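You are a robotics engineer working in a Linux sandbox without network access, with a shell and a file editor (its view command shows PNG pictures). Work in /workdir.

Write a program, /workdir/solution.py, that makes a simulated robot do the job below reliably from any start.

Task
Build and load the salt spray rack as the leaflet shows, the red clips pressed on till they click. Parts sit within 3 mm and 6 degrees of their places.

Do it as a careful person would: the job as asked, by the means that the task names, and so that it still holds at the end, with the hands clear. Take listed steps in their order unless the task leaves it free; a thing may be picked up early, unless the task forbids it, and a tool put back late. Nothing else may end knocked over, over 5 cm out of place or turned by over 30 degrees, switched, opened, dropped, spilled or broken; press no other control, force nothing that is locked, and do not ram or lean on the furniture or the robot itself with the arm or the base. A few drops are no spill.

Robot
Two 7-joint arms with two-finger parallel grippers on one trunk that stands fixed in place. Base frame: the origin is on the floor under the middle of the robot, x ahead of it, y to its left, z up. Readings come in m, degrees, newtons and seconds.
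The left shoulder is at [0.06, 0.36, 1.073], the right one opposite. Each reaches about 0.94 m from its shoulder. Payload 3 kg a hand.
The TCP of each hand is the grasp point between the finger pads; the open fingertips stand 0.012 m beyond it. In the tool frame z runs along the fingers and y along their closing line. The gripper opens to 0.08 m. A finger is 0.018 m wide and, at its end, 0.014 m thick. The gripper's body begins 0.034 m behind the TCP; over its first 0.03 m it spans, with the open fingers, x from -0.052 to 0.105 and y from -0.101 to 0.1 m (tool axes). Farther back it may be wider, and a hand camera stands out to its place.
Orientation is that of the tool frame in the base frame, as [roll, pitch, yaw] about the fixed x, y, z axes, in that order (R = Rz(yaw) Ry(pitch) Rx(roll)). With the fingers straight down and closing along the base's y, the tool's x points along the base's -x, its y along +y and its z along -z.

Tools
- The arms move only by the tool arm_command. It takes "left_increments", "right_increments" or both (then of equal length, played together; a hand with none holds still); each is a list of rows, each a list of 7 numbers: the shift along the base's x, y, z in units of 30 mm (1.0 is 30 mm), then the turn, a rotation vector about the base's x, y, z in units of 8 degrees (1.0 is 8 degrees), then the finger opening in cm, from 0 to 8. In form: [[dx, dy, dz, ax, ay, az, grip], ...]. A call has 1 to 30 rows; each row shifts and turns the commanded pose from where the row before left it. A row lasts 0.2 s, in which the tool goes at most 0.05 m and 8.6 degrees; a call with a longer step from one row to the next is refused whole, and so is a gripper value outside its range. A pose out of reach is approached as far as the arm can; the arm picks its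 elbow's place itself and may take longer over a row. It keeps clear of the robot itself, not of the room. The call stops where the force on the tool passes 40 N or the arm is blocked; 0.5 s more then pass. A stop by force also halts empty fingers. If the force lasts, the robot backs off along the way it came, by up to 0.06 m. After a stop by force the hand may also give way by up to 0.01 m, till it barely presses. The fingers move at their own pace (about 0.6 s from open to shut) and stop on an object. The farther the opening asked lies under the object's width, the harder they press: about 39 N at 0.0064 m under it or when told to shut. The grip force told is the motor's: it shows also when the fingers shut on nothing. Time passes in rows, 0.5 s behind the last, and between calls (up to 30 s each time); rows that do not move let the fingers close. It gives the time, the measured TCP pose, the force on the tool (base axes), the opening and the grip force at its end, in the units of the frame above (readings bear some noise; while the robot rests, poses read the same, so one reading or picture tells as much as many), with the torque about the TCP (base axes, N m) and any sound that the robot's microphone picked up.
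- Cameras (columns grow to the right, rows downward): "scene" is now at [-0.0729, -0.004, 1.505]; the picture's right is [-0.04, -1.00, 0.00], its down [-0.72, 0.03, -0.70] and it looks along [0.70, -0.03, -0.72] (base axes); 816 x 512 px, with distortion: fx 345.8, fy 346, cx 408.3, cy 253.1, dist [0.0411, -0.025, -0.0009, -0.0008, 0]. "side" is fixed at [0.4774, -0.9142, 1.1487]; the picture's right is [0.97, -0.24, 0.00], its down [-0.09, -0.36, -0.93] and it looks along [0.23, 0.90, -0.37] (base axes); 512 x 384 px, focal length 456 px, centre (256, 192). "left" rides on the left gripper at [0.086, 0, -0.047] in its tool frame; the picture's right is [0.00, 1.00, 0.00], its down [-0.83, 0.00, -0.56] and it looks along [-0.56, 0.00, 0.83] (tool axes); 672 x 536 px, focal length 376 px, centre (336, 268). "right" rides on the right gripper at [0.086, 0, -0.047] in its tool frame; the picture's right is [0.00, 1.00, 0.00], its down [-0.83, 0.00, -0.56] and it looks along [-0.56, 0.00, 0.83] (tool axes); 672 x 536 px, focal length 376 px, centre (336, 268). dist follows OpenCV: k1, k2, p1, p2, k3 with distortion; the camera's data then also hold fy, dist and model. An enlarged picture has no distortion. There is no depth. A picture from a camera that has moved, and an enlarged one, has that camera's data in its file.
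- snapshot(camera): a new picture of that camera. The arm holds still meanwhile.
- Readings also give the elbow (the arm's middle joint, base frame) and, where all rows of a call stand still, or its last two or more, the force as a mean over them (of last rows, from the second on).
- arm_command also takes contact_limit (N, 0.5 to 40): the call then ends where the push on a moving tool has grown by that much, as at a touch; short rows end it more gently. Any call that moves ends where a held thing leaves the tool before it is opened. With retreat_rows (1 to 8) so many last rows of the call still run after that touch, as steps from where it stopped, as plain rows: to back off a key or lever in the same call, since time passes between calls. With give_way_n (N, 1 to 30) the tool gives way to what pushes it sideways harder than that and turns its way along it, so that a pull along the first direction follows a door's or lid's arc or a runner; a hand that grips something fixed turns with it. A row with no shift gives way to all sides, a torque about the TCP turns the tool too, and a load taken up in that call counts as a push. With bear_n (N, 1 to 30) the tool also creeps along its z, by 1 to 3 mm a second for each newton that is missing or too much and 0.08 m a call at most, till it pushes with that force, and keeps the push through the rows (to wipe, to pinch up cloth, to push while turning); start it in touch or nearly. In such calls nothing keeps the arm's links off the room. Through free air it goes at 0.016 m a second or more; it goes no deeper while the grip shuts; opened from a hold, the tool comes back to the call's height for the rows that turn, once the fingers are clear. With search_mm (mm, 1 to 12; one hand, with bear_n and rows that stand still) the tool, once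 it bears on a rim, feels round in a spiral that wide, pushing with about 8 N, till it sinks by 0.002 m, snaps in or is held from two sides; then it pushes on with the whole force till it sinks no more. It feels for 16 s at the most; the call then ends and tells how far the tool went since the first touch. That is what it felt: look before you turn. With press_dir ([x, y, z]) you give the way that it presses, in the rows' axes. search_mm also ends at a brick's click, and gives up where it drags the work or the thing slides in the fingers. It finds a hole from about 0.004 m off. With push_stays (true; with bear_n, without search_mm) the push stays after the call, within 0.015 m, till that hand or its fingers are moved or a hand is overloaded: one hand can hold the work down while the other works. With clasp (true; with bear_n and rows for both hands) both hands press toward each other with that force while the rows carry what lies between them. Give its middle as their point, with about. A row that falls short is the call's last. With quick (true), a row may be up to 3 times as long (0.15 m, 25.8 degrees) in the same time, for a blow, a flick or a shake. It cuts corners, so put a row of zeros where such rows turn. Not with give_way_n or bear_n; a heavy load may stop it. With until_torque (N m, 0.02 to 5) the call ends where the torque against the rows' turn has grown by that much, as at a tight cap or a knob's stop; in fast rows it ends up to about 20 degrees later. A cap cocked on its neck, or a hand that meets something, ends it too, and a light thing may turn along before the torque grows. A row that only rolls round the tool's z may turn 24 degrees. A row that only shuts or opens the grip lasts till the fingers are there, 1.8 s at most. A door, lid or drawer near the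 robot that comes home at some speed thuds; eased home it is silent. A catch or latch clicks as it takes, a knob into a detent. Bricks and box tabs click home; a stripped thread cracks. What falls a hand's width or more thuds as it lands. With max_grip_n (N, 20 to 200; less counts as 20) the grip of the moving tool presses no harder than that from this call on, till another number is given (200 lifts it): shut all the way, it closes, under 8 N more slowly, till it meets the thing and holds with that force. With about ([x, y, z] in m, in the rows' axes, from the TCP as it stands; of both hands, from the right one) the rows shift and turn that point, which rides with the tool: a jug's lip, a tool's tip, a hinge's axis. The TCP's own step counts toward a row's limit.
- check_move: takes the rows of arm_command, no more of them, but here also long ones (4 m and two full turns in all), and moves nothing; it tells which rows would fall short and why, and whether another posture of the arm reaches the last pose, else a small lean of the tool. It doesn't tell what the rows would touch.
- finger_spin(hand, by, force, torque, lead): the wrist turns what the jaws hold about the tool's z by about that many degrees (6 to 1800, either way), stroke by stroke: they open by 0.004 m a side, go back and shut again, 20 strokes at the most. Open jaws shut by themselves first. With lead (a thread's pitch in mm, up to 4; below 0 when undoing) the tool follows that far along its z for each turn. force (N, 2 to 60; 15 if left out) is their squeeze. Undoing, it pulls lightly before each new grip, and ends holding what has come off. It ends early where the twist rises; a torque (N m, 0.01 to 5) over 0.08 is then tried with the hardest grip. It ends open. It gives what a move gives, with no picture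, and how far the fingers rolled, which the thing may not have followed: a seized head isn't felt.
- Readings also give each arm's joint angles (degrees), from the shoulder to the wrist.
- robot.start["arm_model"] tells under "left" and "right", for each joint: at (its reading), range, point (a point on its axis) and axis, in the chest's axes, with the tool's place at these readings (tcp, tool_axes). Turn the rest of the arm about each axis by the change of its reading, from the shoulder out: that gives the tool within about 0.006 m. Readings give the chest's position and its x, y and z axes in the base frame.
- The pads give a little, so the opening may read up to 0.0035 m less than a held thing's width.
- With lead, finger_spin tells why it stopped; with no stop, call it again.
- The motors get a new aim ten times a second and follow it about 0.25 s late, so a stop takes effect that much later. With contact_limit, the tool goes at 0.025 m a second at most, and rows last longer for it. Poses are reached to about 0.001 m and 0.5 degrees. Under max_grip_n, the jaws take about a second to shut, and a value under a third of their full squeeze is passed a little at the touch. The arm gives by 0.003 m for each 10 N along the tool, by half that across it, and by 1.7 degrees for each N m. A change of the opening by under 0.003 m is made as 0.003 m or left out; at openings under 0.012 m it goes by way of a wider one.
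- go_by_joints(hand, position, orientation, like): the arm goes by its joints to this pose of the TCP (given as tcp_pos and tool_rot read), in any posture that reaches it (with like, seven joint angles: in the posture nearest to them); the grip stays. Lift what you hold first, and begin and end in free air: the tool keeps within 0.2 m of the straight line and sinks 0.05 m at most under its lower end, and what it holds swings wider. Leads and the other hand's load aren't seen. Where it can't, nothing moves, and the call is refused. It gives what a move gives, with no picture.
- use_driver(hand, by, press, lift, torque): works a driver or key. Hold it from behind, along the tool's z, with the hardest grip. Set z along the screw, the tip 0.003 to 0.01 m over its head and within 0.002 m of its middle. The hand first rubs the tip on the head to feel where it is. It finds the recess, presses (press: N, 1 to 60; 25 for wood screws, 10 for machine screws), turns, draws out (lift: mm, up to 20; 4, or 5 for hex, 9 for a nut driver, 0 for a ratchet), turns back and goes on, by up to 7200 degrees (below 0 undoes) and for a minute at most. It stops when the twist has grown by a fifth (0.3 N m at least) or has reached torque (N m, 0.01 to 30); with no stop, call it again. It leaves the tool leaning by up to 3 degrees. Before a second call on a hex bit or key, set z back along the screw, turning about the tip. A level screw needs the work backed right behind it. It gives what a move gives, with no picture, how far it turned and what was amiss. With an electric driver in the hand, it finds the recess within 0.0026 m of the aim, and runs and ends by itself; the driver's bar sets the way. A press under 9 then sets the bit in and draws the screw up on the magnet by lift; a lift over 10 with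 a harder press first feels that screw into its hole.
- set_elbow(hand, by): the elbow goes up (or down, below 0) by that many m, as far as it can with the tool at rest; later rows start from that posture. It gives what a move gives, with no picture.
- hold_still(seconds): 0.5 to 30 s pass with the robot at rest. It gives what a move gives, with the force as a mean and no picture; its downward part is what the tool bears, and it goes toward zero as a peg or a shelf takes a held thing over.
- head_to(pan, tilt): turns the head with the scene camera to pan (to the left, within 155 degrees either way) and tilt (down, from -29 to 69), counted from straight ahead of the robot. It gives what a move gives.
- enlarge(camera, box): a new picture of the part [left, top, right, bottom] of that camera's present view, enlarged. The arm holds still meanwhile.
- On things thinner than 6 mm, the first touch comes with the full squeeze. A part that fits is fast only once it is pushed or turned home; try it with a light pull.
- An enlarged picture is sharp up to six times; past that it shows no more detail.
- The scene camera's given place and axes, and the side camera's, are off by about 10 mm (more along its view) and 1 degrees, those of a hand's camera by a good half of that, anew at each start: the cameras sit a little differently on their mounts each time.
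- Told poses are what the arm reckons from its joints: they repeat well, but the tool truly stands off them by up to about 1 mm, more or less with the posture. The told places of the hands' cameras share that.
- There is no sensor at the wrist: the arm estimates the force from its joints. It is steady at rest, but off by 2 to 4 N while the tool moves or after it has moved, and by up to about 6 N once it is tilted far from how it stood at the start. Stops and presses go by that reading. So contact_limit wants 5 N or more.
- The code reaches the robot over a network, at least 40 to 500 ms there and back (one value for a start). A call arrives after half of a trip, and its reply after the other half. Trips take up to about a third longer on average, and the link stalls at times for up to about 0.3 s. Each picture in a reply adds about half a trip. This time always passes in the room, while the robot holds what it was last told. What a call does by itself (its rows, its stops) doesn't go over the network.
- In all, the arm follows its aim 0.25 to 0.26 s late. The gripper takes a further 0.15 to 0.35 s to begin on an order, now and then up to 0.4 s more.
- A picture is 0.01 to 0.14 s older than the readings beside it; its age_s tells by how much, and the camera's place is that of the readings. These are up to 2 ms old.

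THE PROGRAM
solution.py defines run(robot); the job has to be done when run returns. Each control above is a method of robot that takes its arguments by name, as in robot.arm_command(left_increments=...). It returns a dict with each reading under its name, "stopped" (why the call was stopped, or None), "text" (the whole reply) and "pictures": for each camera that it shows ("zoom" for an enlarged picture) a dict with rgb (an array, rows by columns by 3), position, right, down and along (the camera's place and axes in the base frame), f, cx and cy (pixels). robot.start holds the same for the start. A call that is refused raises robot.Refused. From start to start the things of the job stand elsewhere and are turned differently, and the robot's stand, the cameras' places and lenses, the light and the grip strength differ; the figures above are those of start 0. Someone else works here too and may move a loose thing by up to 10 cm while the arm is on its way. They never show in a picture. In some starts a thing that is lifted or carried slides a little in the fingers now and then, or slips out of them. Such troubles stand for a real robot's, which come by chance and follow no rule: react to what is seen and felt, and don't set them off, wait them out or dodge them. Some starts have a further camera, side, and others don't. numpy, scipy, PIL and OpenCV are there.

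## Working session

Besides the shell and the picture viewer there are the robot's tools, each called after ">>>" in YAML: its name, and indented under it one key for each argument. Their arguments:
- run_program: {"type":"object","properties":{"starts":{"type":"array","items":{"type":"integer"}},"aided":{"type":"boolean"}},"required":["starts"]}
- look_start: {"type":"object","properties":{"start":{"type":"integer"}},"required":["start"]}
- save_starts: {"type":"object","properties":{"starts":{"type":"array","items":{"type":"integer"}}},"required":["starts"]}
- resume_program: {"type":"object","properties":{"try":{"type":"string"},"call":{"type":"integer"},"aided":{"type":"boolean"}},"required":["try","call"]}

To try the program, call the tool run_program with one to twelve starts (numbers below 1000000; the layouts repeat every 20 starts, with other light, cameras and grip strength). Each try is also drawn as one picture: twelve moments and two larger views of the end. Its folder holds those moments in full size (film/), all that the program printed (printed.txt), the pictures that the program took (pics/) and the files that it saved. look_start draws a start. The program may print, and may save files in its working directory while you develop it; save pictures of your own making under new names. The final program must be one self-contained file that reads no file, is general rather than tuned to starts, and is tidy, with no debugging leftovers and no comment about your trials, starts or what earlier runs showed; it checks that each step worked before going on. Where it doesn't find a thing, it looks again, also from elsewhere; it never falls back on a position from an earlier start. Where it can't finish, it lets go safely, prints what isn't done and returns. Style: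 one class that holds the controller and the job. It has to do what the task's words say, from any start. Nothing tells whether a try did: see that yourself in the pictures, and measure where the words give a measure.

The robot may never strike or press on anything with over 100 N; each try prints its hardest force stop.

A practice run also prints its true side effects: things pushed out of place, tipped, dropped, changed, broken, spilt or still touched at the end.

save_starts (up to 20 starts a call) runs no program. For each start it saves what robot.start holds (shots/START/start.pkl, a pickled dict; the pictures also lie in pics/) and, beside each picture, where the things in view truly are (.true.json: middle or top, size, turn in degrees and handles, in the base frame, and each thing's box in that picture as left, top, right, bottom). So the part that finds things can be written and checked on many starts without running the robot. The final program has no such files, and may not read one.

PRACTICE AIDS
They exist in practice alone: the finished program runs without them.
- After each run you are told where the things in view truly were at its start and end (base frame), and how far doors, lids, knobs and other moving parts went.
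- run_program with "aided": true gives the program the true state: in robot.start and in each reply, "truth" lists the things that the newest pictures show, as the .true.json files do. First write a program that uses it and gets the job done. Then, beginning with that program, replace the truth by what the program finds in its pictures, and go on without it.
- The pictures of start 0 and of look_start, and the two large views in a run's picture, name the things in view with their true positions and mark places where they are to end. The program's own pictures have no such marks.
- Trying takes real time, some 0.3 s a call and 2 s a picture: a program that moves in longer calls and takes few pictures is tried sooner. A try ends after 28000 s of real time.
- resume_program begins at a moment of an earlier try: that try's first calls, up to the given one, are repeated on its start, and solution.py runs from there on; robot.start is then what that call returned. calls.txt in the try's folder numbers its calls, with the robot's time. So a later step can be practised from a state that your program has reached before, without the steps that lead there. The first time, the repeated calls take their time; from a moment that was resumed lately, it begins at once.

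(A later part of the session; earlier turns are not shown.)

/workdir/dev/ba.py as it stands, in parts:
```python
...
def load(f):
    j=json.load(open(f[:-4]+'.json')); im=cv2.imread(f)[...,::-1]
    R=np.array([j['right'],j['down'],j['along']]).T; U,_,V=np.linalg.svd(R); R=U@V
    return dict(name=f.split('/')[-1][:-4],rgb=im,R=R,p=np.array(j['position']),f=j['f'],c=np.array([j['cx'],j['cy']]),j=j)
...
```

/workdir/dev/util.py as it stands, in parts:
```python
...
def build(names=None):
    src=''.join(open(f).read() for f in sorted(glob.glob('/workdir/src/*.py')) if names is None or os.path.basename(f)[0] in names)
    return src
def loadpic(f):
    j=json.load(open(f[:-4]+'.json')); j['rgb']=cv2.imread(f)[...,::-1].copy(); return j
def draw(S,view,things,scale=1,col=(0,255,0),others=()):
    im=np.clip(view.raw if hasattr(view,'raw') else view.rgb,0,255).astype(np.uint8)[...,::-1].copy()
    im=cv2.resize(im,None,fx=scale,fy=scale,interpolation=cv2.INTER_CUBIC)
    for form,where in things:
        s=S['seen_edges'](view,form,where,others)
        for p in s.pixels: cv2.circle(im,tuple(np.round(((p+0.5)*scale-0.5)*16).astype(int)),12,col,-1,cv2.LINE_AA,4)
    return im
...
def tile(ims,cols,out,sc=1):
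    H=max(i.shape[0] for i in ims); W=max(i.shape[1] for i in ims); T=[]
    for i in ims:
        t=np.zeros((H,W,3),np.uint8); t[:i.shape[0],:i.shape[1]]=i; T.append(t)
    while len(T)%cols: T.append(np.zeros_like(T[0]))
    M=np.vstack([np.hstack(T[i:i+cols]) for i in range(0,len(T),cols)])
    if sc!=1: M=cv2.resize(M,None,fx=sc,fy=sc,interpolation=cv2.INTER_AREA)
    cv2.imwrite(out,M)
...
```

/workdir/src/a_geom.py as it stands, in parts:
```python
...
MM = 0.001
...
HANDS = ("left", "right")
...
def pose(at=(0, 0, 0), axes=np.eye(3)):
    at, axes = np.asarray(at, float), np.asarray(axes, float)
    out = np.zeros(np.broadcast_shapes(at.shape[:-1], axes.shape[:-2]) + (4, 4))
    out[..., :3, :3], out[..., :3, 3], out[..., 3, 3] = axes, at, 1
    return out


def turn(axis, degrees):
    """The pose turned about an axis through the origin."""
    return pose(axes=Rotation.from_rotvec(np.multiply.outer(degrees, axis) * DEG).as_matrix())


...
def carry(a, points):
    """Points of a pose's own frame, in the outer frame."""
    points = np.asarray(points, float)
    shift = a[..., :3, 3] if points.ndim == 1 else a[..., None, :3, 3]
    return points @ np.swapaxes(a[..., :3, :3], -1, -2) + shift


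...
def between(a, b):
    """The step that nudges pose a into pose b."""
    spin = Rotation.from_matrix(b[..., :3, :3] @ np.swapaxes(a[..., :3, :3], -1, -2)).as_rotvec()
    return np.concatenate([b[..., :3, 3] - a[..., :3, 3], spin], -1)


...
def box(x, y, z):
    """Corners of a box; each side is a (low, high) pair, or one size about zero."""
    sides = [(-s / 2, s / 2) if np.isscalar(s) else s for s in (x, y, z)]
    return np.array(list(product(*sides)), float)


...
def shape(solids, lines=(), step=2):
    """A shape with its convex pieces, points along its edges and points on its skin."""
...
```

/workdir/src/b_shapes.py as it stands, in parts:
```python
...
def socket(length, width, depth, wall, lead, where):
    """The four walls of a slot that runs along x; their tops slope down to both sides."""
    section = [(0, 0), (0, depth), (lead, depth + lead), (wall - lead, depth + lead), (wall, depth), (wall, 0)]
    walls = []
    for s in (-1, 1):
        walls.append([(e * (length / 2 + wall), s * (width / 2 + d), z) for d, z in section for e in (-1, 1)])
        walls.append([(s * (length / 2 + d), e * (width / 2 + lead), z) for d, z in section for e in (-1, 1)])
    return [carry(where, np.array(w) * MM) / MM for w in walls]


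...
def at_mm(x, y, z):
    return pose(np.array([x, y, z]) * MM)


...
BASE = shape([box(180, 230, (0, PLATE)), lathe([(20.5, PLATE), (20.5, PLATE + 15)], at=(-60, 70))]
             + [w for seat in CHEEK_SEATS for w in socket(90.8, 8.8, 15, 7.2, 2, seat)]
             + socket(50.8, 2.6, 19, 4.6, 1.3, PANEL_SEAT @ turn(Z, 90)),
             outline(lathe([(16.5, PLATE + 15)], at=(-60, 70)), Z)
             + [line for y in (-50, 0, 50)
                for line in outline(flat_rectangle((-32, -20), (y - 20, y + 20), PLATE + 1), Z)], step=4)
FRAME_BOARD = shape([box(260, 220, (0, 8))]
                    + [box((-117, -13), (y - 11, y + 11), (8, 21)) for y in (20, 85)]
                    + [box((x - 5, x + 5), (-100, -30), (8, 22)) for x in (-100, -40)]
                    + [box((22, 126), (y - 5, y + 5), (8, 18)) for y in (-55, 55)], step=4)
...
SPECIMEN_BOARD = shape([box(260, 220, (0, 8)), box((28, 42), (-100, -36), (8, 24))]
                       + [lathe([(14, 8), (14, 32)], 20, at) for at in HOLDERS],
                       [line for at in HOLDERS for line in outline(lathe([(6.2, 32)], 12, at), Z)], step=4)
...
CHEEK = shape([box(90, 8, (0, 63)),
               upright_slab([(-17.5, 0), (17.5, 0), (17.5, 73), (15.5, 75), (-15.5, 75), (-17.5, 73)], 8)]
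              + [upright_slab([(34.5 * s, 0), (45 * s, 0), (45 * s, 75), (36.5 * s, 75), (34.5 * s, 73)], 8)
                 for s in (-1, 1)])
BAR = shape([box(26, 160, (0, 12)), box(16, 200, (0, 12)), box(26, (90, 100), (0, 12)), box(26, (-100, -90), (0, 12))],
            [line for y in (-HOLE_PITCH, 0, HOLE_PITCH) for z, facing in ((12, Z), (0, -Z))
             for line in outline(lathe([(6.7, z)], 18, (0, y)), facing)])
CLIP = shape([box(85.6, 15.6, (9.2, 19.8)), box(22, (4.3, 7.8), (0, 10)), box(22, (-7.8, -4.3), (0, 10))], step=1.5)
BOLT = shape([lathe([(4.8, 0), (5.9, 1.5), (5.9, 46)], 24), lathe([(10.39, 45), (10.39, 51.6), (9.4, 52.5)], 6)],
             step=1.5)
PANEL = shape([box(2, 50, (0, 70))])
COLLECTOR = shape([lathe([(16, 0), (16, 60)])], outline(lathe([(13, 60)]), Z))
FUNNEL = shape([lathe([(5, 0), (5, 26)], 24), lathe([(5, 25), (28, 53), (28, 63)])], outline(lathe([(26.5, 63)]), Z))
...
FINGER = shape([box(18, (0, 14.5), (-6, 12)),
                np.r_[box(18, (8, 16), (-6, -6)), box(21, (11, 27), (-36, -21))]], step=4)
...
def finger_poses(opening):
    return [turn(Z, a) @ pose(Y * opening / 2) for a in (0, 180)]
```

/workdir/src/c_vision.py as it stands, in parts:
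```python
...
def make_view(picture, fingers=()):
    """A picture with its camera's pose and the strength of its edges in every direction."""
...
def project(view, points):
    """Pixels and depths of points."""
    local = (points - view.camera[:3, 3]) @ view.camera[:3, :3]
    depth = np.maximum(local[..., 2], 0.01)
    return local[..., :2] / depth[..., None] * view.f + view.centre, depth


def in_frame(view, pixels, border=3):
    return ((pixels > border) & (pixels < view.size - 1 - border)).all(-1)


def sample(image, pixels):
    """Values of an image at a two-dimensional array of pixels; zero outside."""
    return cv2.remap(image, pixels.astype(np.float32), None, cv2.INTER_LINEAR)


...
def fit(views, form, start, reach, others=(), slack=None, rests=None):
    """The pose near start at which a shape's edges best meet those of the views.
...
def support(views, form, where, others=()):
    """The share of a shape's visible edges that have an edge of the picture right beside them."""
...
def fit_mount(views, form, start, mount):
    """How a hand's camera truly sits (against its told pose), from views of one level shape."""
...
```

View /workdir/tmp/a.png

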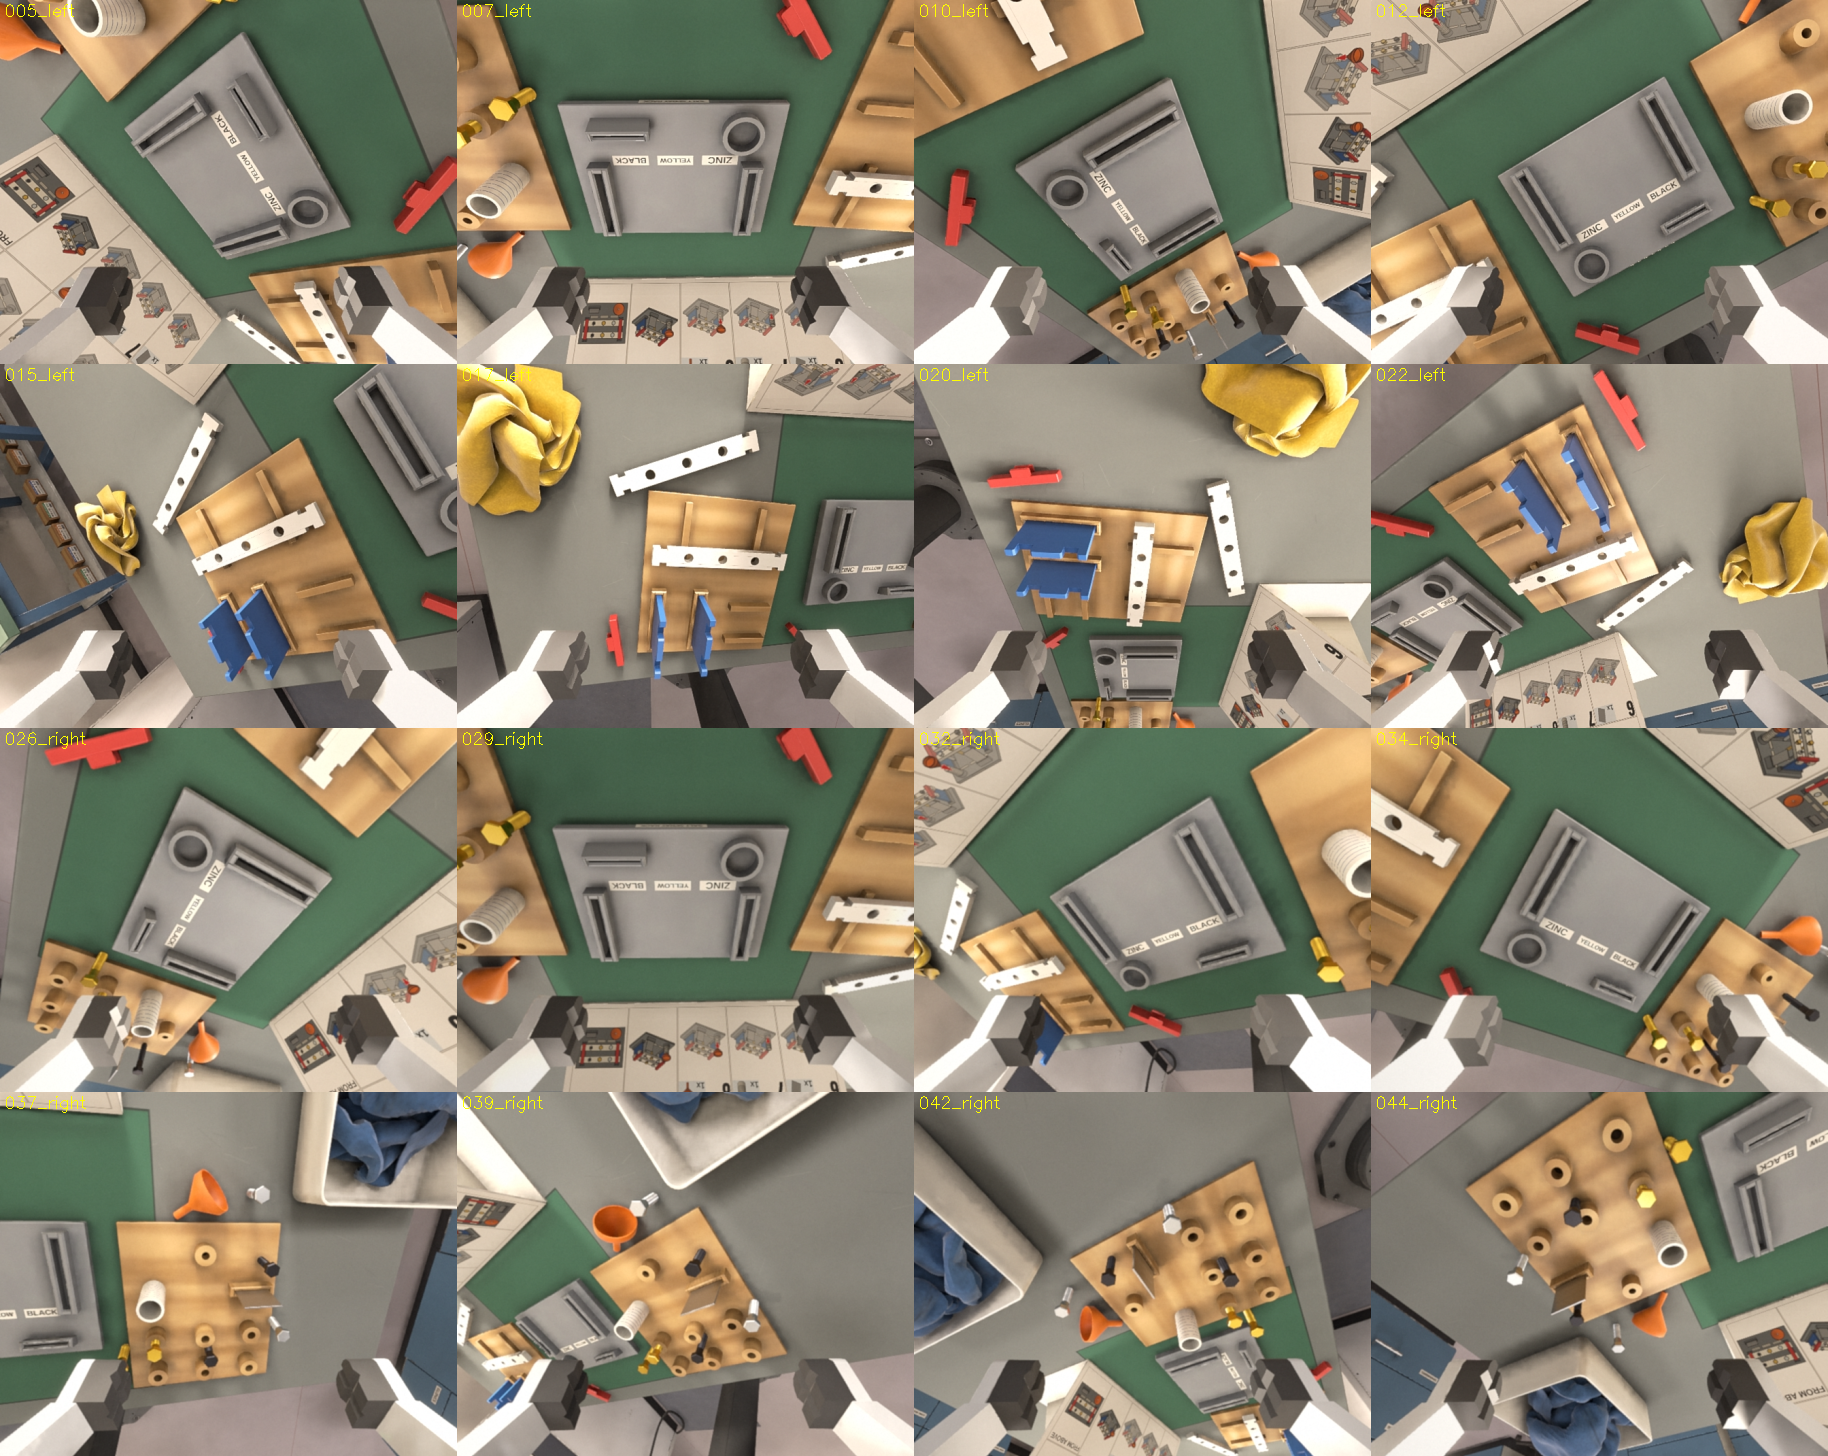

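```bash
cd /workdir/dev && cat > t2.py <<'E'
from util import *
import pickle,time
S={}; exec(build('abcde'),S); globals().update(S)
d=pickle.load(open('../runs/006_start1/survey.pkl','rb'))
V={'left':[],'right':[]}
for tag,hand,tool,p in d['log'][1:]:
    v=make_view(p,[Record(shape=FINGER,pose=tool@f) for f in finger_poses(0.08)]); v.raw=p['rgb']; v.tag=tag; V[hand].append(v)
ims=[]
for h in HANDS:
    t=time.time()
    m,w=fit_mount(V[h][:4],BASE,pose((0.79,-0.1,0.74)),np.eye(4)); print(np.round(between(np.eye(4),m)*1000,1),np.round(between(np.eye(4),w)*1000,1),support(V[h][:4],BASE,w),time.time()-t)
    for v in V[h]: v.camera=v.told@m
    form,st=(FRAME_BOARD,pose((0.753,0.18,0.74))@turn(Z,-5)) if h=='left' else (SPECIMEN_BOARD,pose((0.75,-0.36,0.74)))
    b,s=fit(V[h][4:],form,st,8*MM); print(np.round(between(np.eye(4),b)*1000,1),s)
    for v in (V[h][0],V[h][5],V[h][6]): ims.append(draw(S,v,[(BASE,w),(form,b)],1))
tile(ims,3,'../tmp/a.png',0.95)
E
python t2.py
```

```text
[-0.5  2.7 -3.5 15.4 -5.6  1.6] [789.  -99.8 739.5  -0.    0.    1.9] 0.7644996570383352 0.15436077117919922
[751.2 181.4 740.   -1.1   1.2 -86.4] 0.6564232684898035
[-3.   1.8  0.4  2.2 10.7 -2.4] [789.  -99.3 738.8   0.    0.    1.2] 0.7468876556172189 0.14994144439697266
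[ 7.485e+02 -3.594e+02  7.392e+02  4.000e+00  2.400e+00  6.000e-01] 0.7530584056827151
```

View /workdir/tmp/a.png

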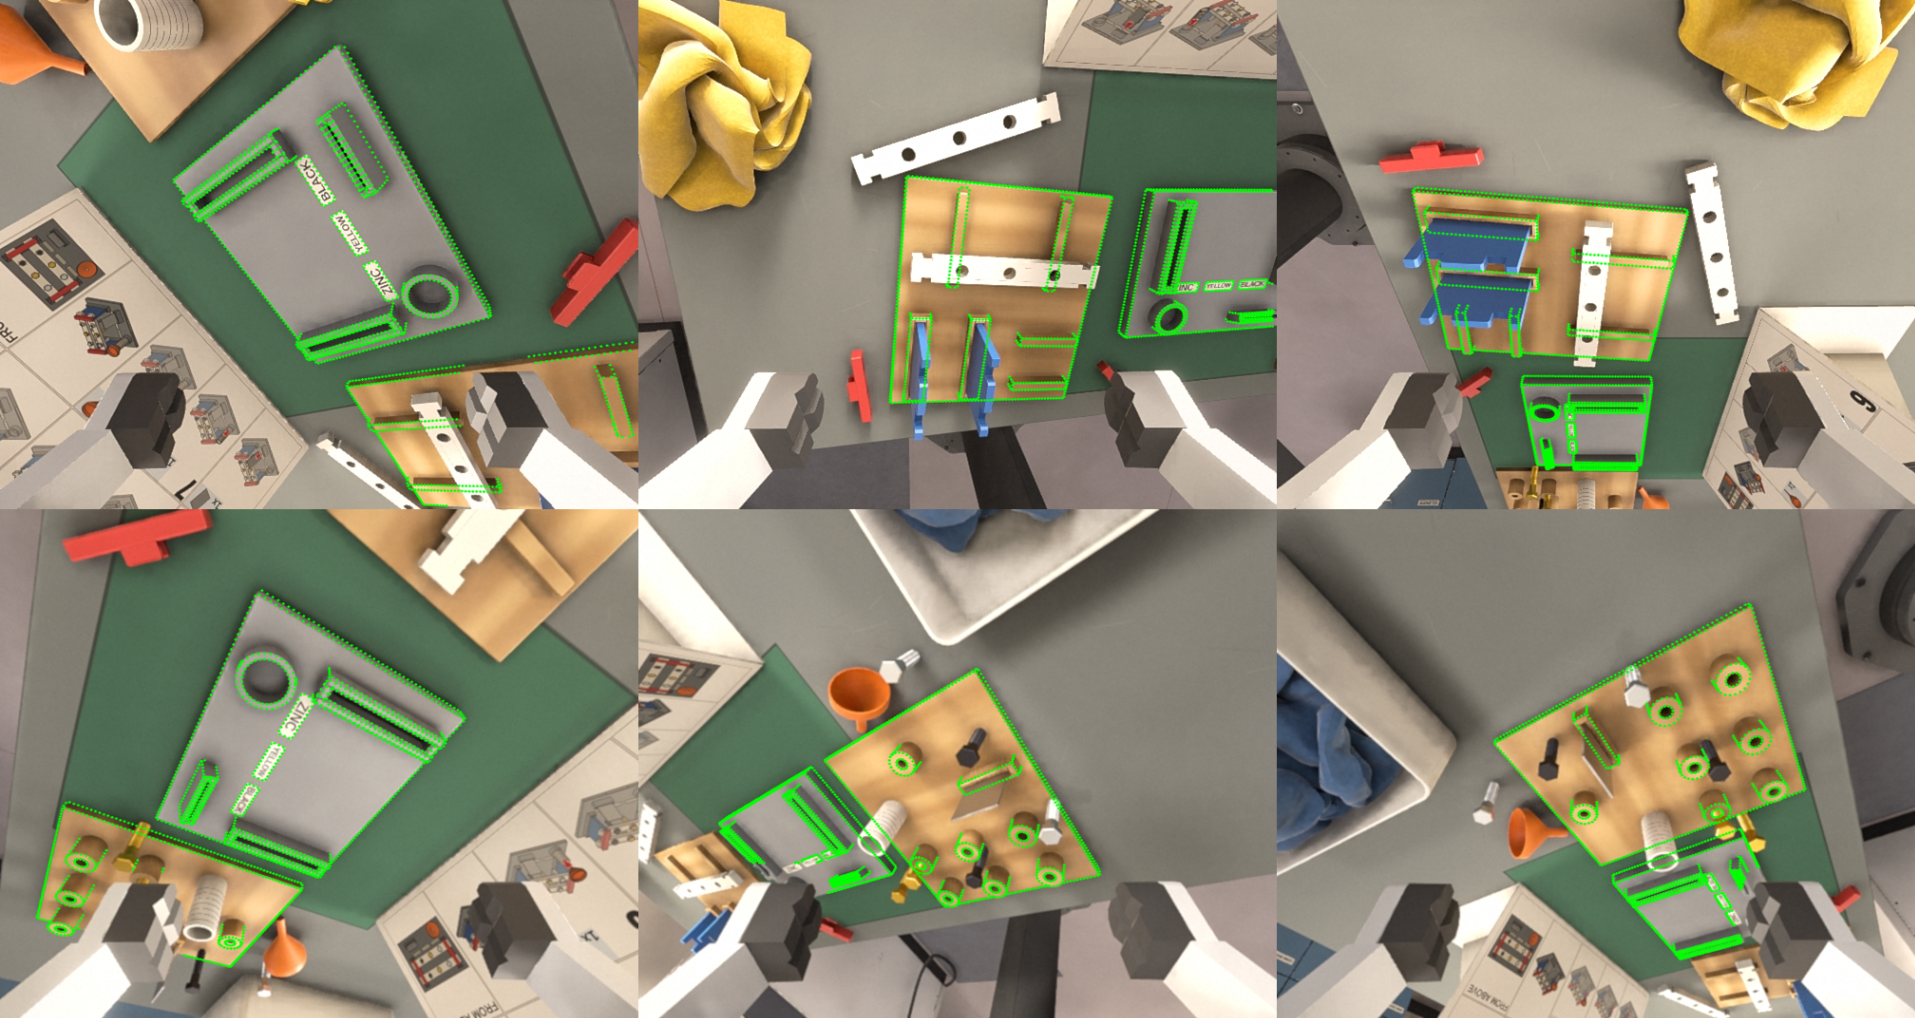

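```bash
cd /workdir/dev && cat > t3.py <<'E'
from util import *
S={}; exec(build('abc'),S); globals().update(S)
def V(n,run='004_start17'):
    p=loadpic(f'/workdir/runs/{run}/{n}.png'); v=make_view(p); v.raw=p['rgb']; return v
views=[V(f'b{i}') for i in range(8)]
m,w=fit_mount(views,BASE,pose((0.79,0.1,0.74)),np.eye(4)); print(np.round(between(np.eye(4),m)*1000,1),np.round(between(np.eye(4),w)*1000,1))
ims=[]
sv=[V('slot0'),V('slot1')]
mr,w2=fit_mount([V('sb0'),V('sb1'),V('sb2')],SPECIMEN_BOARD,pose((0.75,-0.16,0.74)),np.eye(4))
for v in sv:
    print(v.told[:3,3],v.f)
for v,mm in zip(sv,(mr,mr)):
    v.camera=v.told@mm
    b,s=fit([v],BASE,w,3*MM,slack=[.003,.003,.001,.003,.003,.01]); print(between(w,b)*1000,s)
    ims+= [cv2.resize(v.raw[...,::-1],None,fx=1.3,fy=1.3),draw(S,v,[(BASE,b)],1.3)]
tile(ims,2,'../tmp/a.png')
E
python t3.py; grep slot ../runs/004_start17/solution.py
```

```text
[ 3.9 -0.7  7.9  4.4 -5.8  4.1] [790.5  99.9 739.2   0.    0.   -2.4]
[ 0.7438 -0.1076  0.9054] 937.5
[ 0.6746 -0.0098  0.9238] 1316.2
[-1.96438658 -0.66865614  0.64983262  3.31436641 -0.04601243 -4.04527922] 0.8989898989898977
[-2.16326966 -0.59548147  0.72836648  0.11002912  0.74409162  0.1599337 ] 0.7698744769874477
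    s.look('right',[0.745,0.06,0.76],0.22,90,-15,'slot0',2.5)
    s.look('right',[0.70,0.06,0.76],0.18,70,10,'slot1',3.5)
```

View /workdir/tmp/a.png

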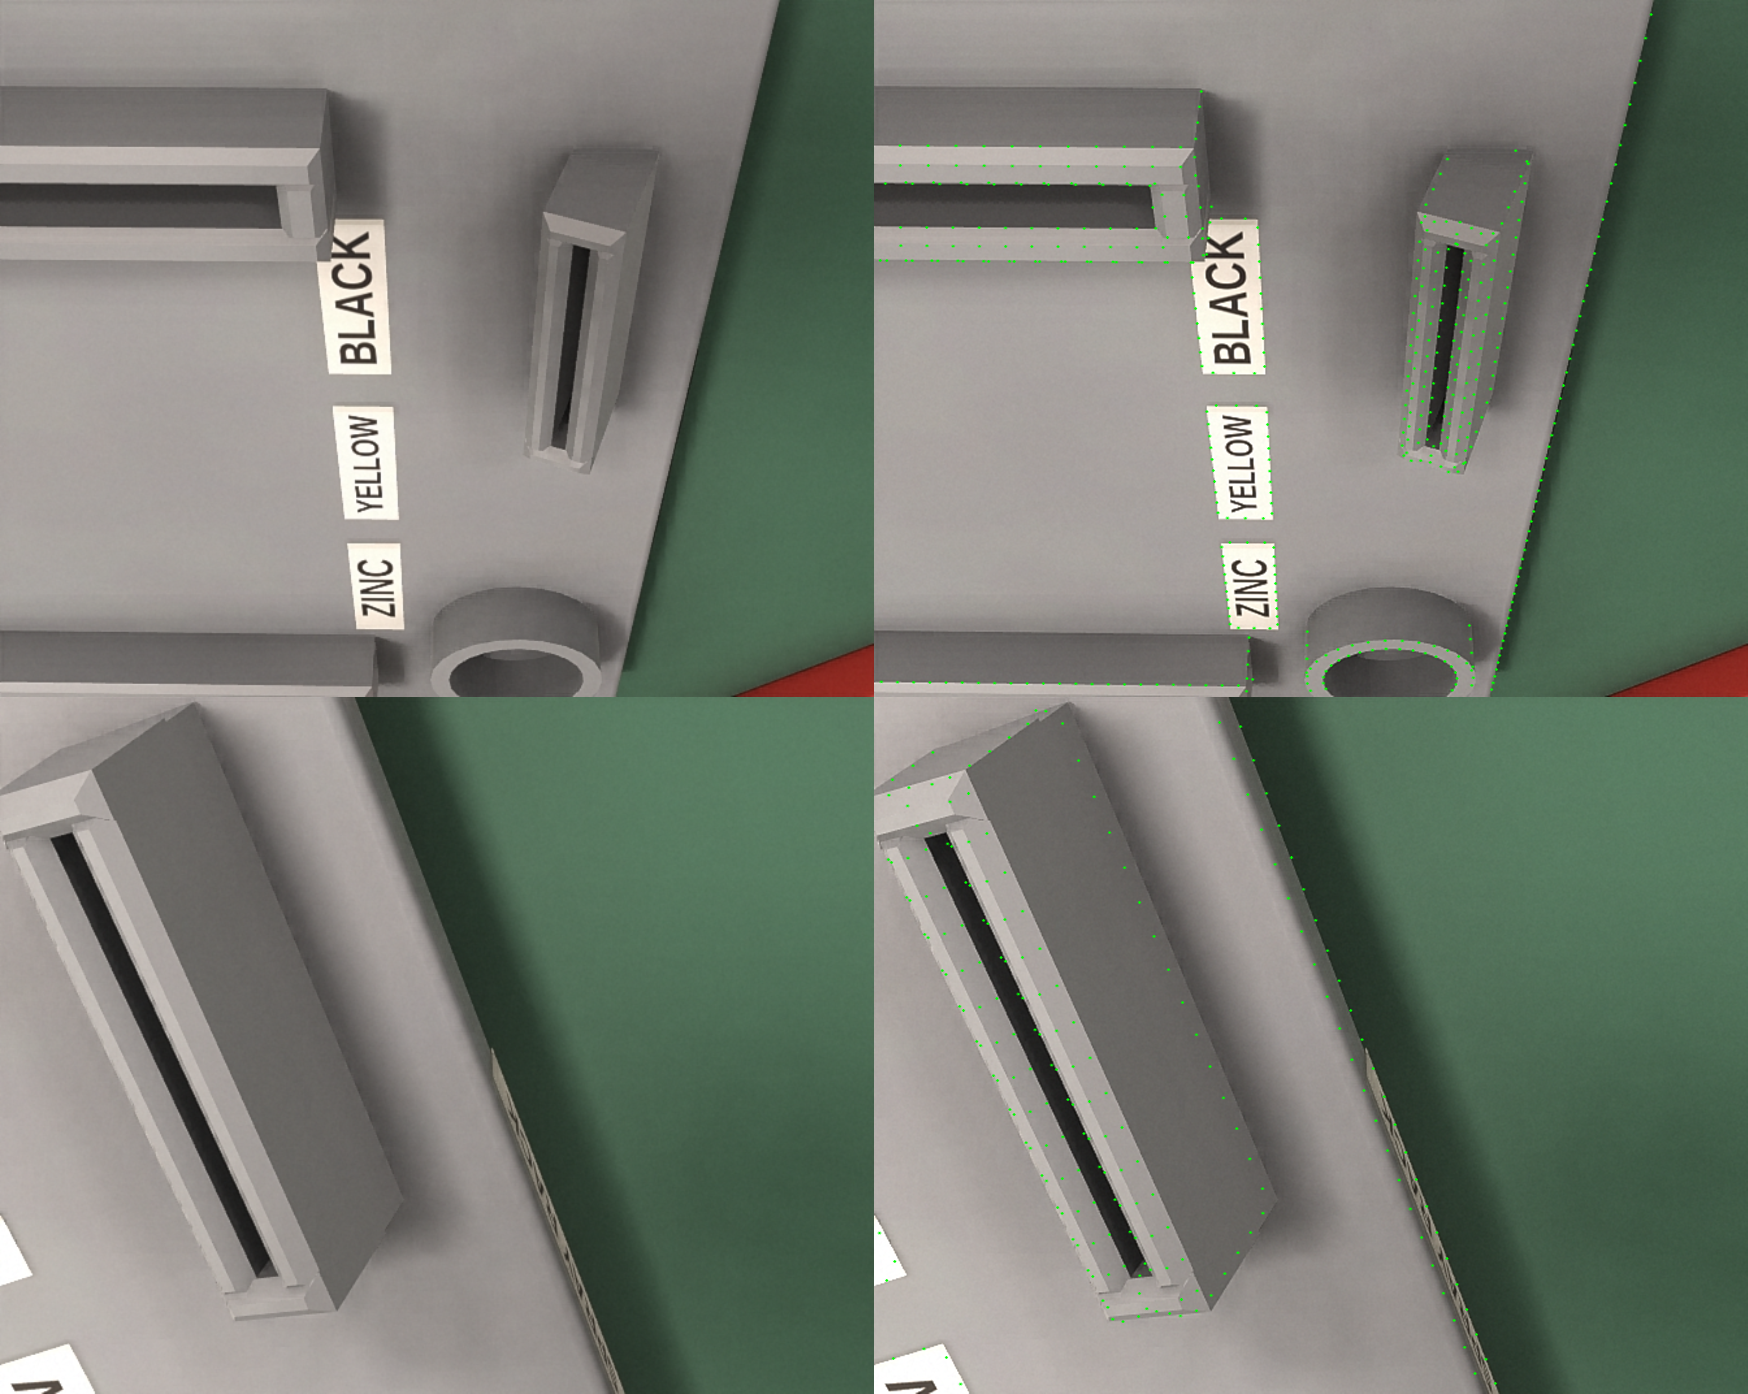

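```bash
cd /workdir/dev && sed -i 's/section = \[(0, 0), (0, depth), (lead, depth + lead), (wall - lead, depth + lead), (wall, depth), (wall, 0)\]/section = [(0, -4), (0, depth), (lead, depth + lead), (wall - lead, depth + lead), (wall, depth), (wall, -4)]/' ../src/b_shapes.py && cat > t4.py <<'E'
from util import *
import pickle,time,json
S={}; exec(build('abcde'),S); globals().update(S)
forms={'rack cheek':CHEEK,'hanger bar':BAR,'locking clip':CLIP,'zinc sample bolt':BOLT,'passivated sample bolt':BOLT,'oxide sample bolt':BOLT,'fog collector':COLLECTOR,'fog funnel':FUNNEL,'reference panel':PANEL,'frame board':FRAME_BOARD,'specimen board':SPECIMEN_BOARD}
for st,by in ((0,(0.74,-0.05)),(1,(0.79,-0.1))):
    d=pickle.load(open(f'../runs/006_start{st}/survey.pkl','rb'))
    V={'left':[],'right':[]}
    for tag,hand,tool,p in d['log'][1:]:
        v=make_view(p,[Record(shape=FINGER,pose=tool@f) for f in finger_poses(0.08)]); v.raw=p['rgb']; v.tag=tag; V[hand].append(v)
    T=json.load(open(f'../shots/{st}/pics/000_scene.true.json'))['things']
    for h in HANDS:
        m,w=fit_mount(V[h][:4],BASE,pose((*by,0.74)),np.eye(4))
        for v in V[h]: v.camera=v.told@m
        L=[('base',BASE,w),('mat',shape([box(40,100,1)]),w@at_mm(-120,0,0)),('table',shape([box(40,40,1)]),w@at_mm(0,500*(1 if h=='left' else -1),0))]
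        for t in T:
            f=forms[t['name']]
            if t['tilt']>1 and t['name']!='locking clip': continue
            if (t['centre'][1]>by[1])!=(h=='left'): continue
            R=turn(Z,t['yaw']+90)@turn(X,t['tilt'])
            L.append((t['name'],f,pose(t['centre'])@R@pose(-(f.low+f.high)/2)))
        for n,f,p in L:
            c=[]
            for v in V[h]:
                px,_=project(v,carry(p,f.skin*0.9+0.1*f.skin.mean(0))); px=px[in_frame(v,px)&(px[:,1]<380)]
                if len(px): c.append(sample(v.rgb,px[None])[0])
            if not c: continue
            c=np.log(np.concatenate(c)+12); q=np.percentile(np.c_[c[:,0]-c[:,1],c[:,2]-c[:,1],c.max(1)],[15,50,85],0).T
            print(st,h[0],'%-23s'%n,' | '.join(' '.join('%5.2f'%x for x in r) for r in q))
E
python t4.py
```

```text
0 l base                    -0.00  0.01  0.02 | -0.05 -0.03 -0.02 |  4.62  5.06  5.23
0 l mat                     -0.33 -0.32 -0.31 | -0.22 -0.22 -0.21 |  4.72  4.78  4.83
0 l table                   -0.00  0.00  0.00 | -0.09 -0.08 -0.08 |  5.08  5.21  5.27
0 l rack cheek              -0.39 -0.26 -0.03 |  0.16  0.30  0.41 |  4.86  5.02  5.34
0 l hanger bar              -0.00  0.00  0.06 | -0.09 -0.01  0.00 |  5.23  5.58  5.59
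0 l rack cheek              -0.32 -0.24  0.02 |  0.04  0.32  0.36 |  4.81  4.96  5.26
0 l hanger bar              -0.00  0.00  0.06 | -0.12 -0.00  0.00 |  5.34  5.58  5.59
0 l locking clip             0.20  0.55  0.82 | -0.13 -0.09 -0.06 |  4.80  5.32  5.58
0 l locking clip             0.37  0.79  0.91 | -0.26 -0.13 -0.11 |  4.83  5.38  5.50
0 l frame board             -0.04  0.18  0.24 | -0.39 -0.25  0.18 |  4.91  5.26  5.54
0 r base                    -0.01 -0.00  0.00 | -0.03 -0.02 -0.01 |  4.68  5.08  5.24
0 r mat                     -0.34 -0.33 -0.32 | -0.21 -0.21 -0.20 |  4.72  4.78  4.88
0 r table                   -0.02 -0.02 -0.02 | -0.04 -0.04 -0.04 |  4.93  4.94  5.05
0 r zinc sample bolt        -0.00  0.02  0.14 | -0.21 -0.05 -0.01 |  5.01  5.21  5.41
0 r passivated sample bolt   0.14  0.19  0.23 | -1.06 -0.89 -0.60 |  5.01  5.29  5.45
0 r passivated sample bolt   0.11  0.19  0.22 | -1.04 -0.92 -0.47 |  4.85  5.27  5.43
0 r oxide sample bolt        0.04  0.11  0.20 | -0.30 -0.11  0.00 |  4.01  4.32  4.87
0 r oxide sample bolt       -0.00  0.03  0.11 | -0.12 -0.03 -0.00 |  3.83  4.17  4.69
0 r fog collector            0.03  0.06  0.09 | -0.14 -0.12 -0.07 |  4.95  5.22  5.36
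0 r fog funnel               0.50  0.65  0.83 | -1.09 -0.85 -0.58 |  4.94  5.17  5.47
0 r reference panel          0.11  0.19  0.23 | -0.36 -0.29 -0.16 |  4.65  4.86  5.09
1 l base                     0.04  0.05  0.06 | -0.06 -0.05 -0.04 |  4.59  5.01  5.17
1 l mat                     -0.28 -0.27 -0.25 | -0.24 -0.23 -0.22 |  4.59  4.69  4.73
1 l table                    0.04  0.04  0.05 | -0.09 -0.09 -0.09 |  5.06  5.12  5.19
1 l rack cheek              -0.31 -0.22 -0.00 |  0.16  0.28  0.35 |  4.78  4.96  5.25
1 l hanger bar               0.00  0.05  0.09 | -0.11 -0.09 -0.01 |  5.32  5.58  5.59
1 l rack cheek              -0.27 -0.19 -0.05 |  0.23  0.32  0.35 |  4.69  4.90  5.01
1 l hanger bar              -0.00  0.00  0.07 | -0.10 -0.02 -0.00 |  5.05  5.58  5.59
1 l locking clip             0.68  0.80  0.93 | -0.13 -0.11 -0.10 |  5.41  5.57  5.59
1 l locking clip             0.82  0.93  1.00 | -0.18 -0.14 -0.12 |  4.83  5.39  5.45
1 r base                     0.04  0.04  0.05 | -0.06 -0.05 -0.04 |  4.65  5.06  5.20
1 r mat                     -0.29 -0.28 -0.26 | -0.25 -0.24 -0.23 |  4.62  4.70  4.79
1 r table                    0.03  0.03  0.03 | -0.08 -0.07 -0.07 |  4.93  4.96  4.99
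1 r zinc sample bolt         0.03  0.04  0.12 | -0.12 -0.05 -0.03 |  5.03  5.34  5.52
1 r zinc sample bolt         0.02  0.04  0.11 | -0.14 -0.06 -0.03 |  5.03  5.31  5.49
1 r passivated sample bolt   0.15  0.23  0.27 | -1.08 -0.92 -0.70 |  4.87  5.24  5.52
1 r passivated sample bolt   0.12  0.27  0.33 | -1.00 -0.56 -0.43 |  4.97  5.15  5.54
1 r oxide sample bolt        0.08  0.16  0.25 | -0.35 -0.12 -0.00 |  4.23  4.51  5.07
1 r oxide sample bolt        0.07  0.15  0.22 | -0.29 -0.11 -0.02 |  4.21  4.47  4.98
1 r fog collector            0.05  0.09  0.12 | -0.15 -0.12 -0.09 |  5.00  5.36  5.55
1 r reference panel          0.20  0.23  0.26 | -0.37 -0.32 -0.25 |  4.76  5.01  5.16
1 r specimen board           0.20  0.25  0.28 | -0.43 -0.38 -0.30 |  5.01  5.30  5.47
```

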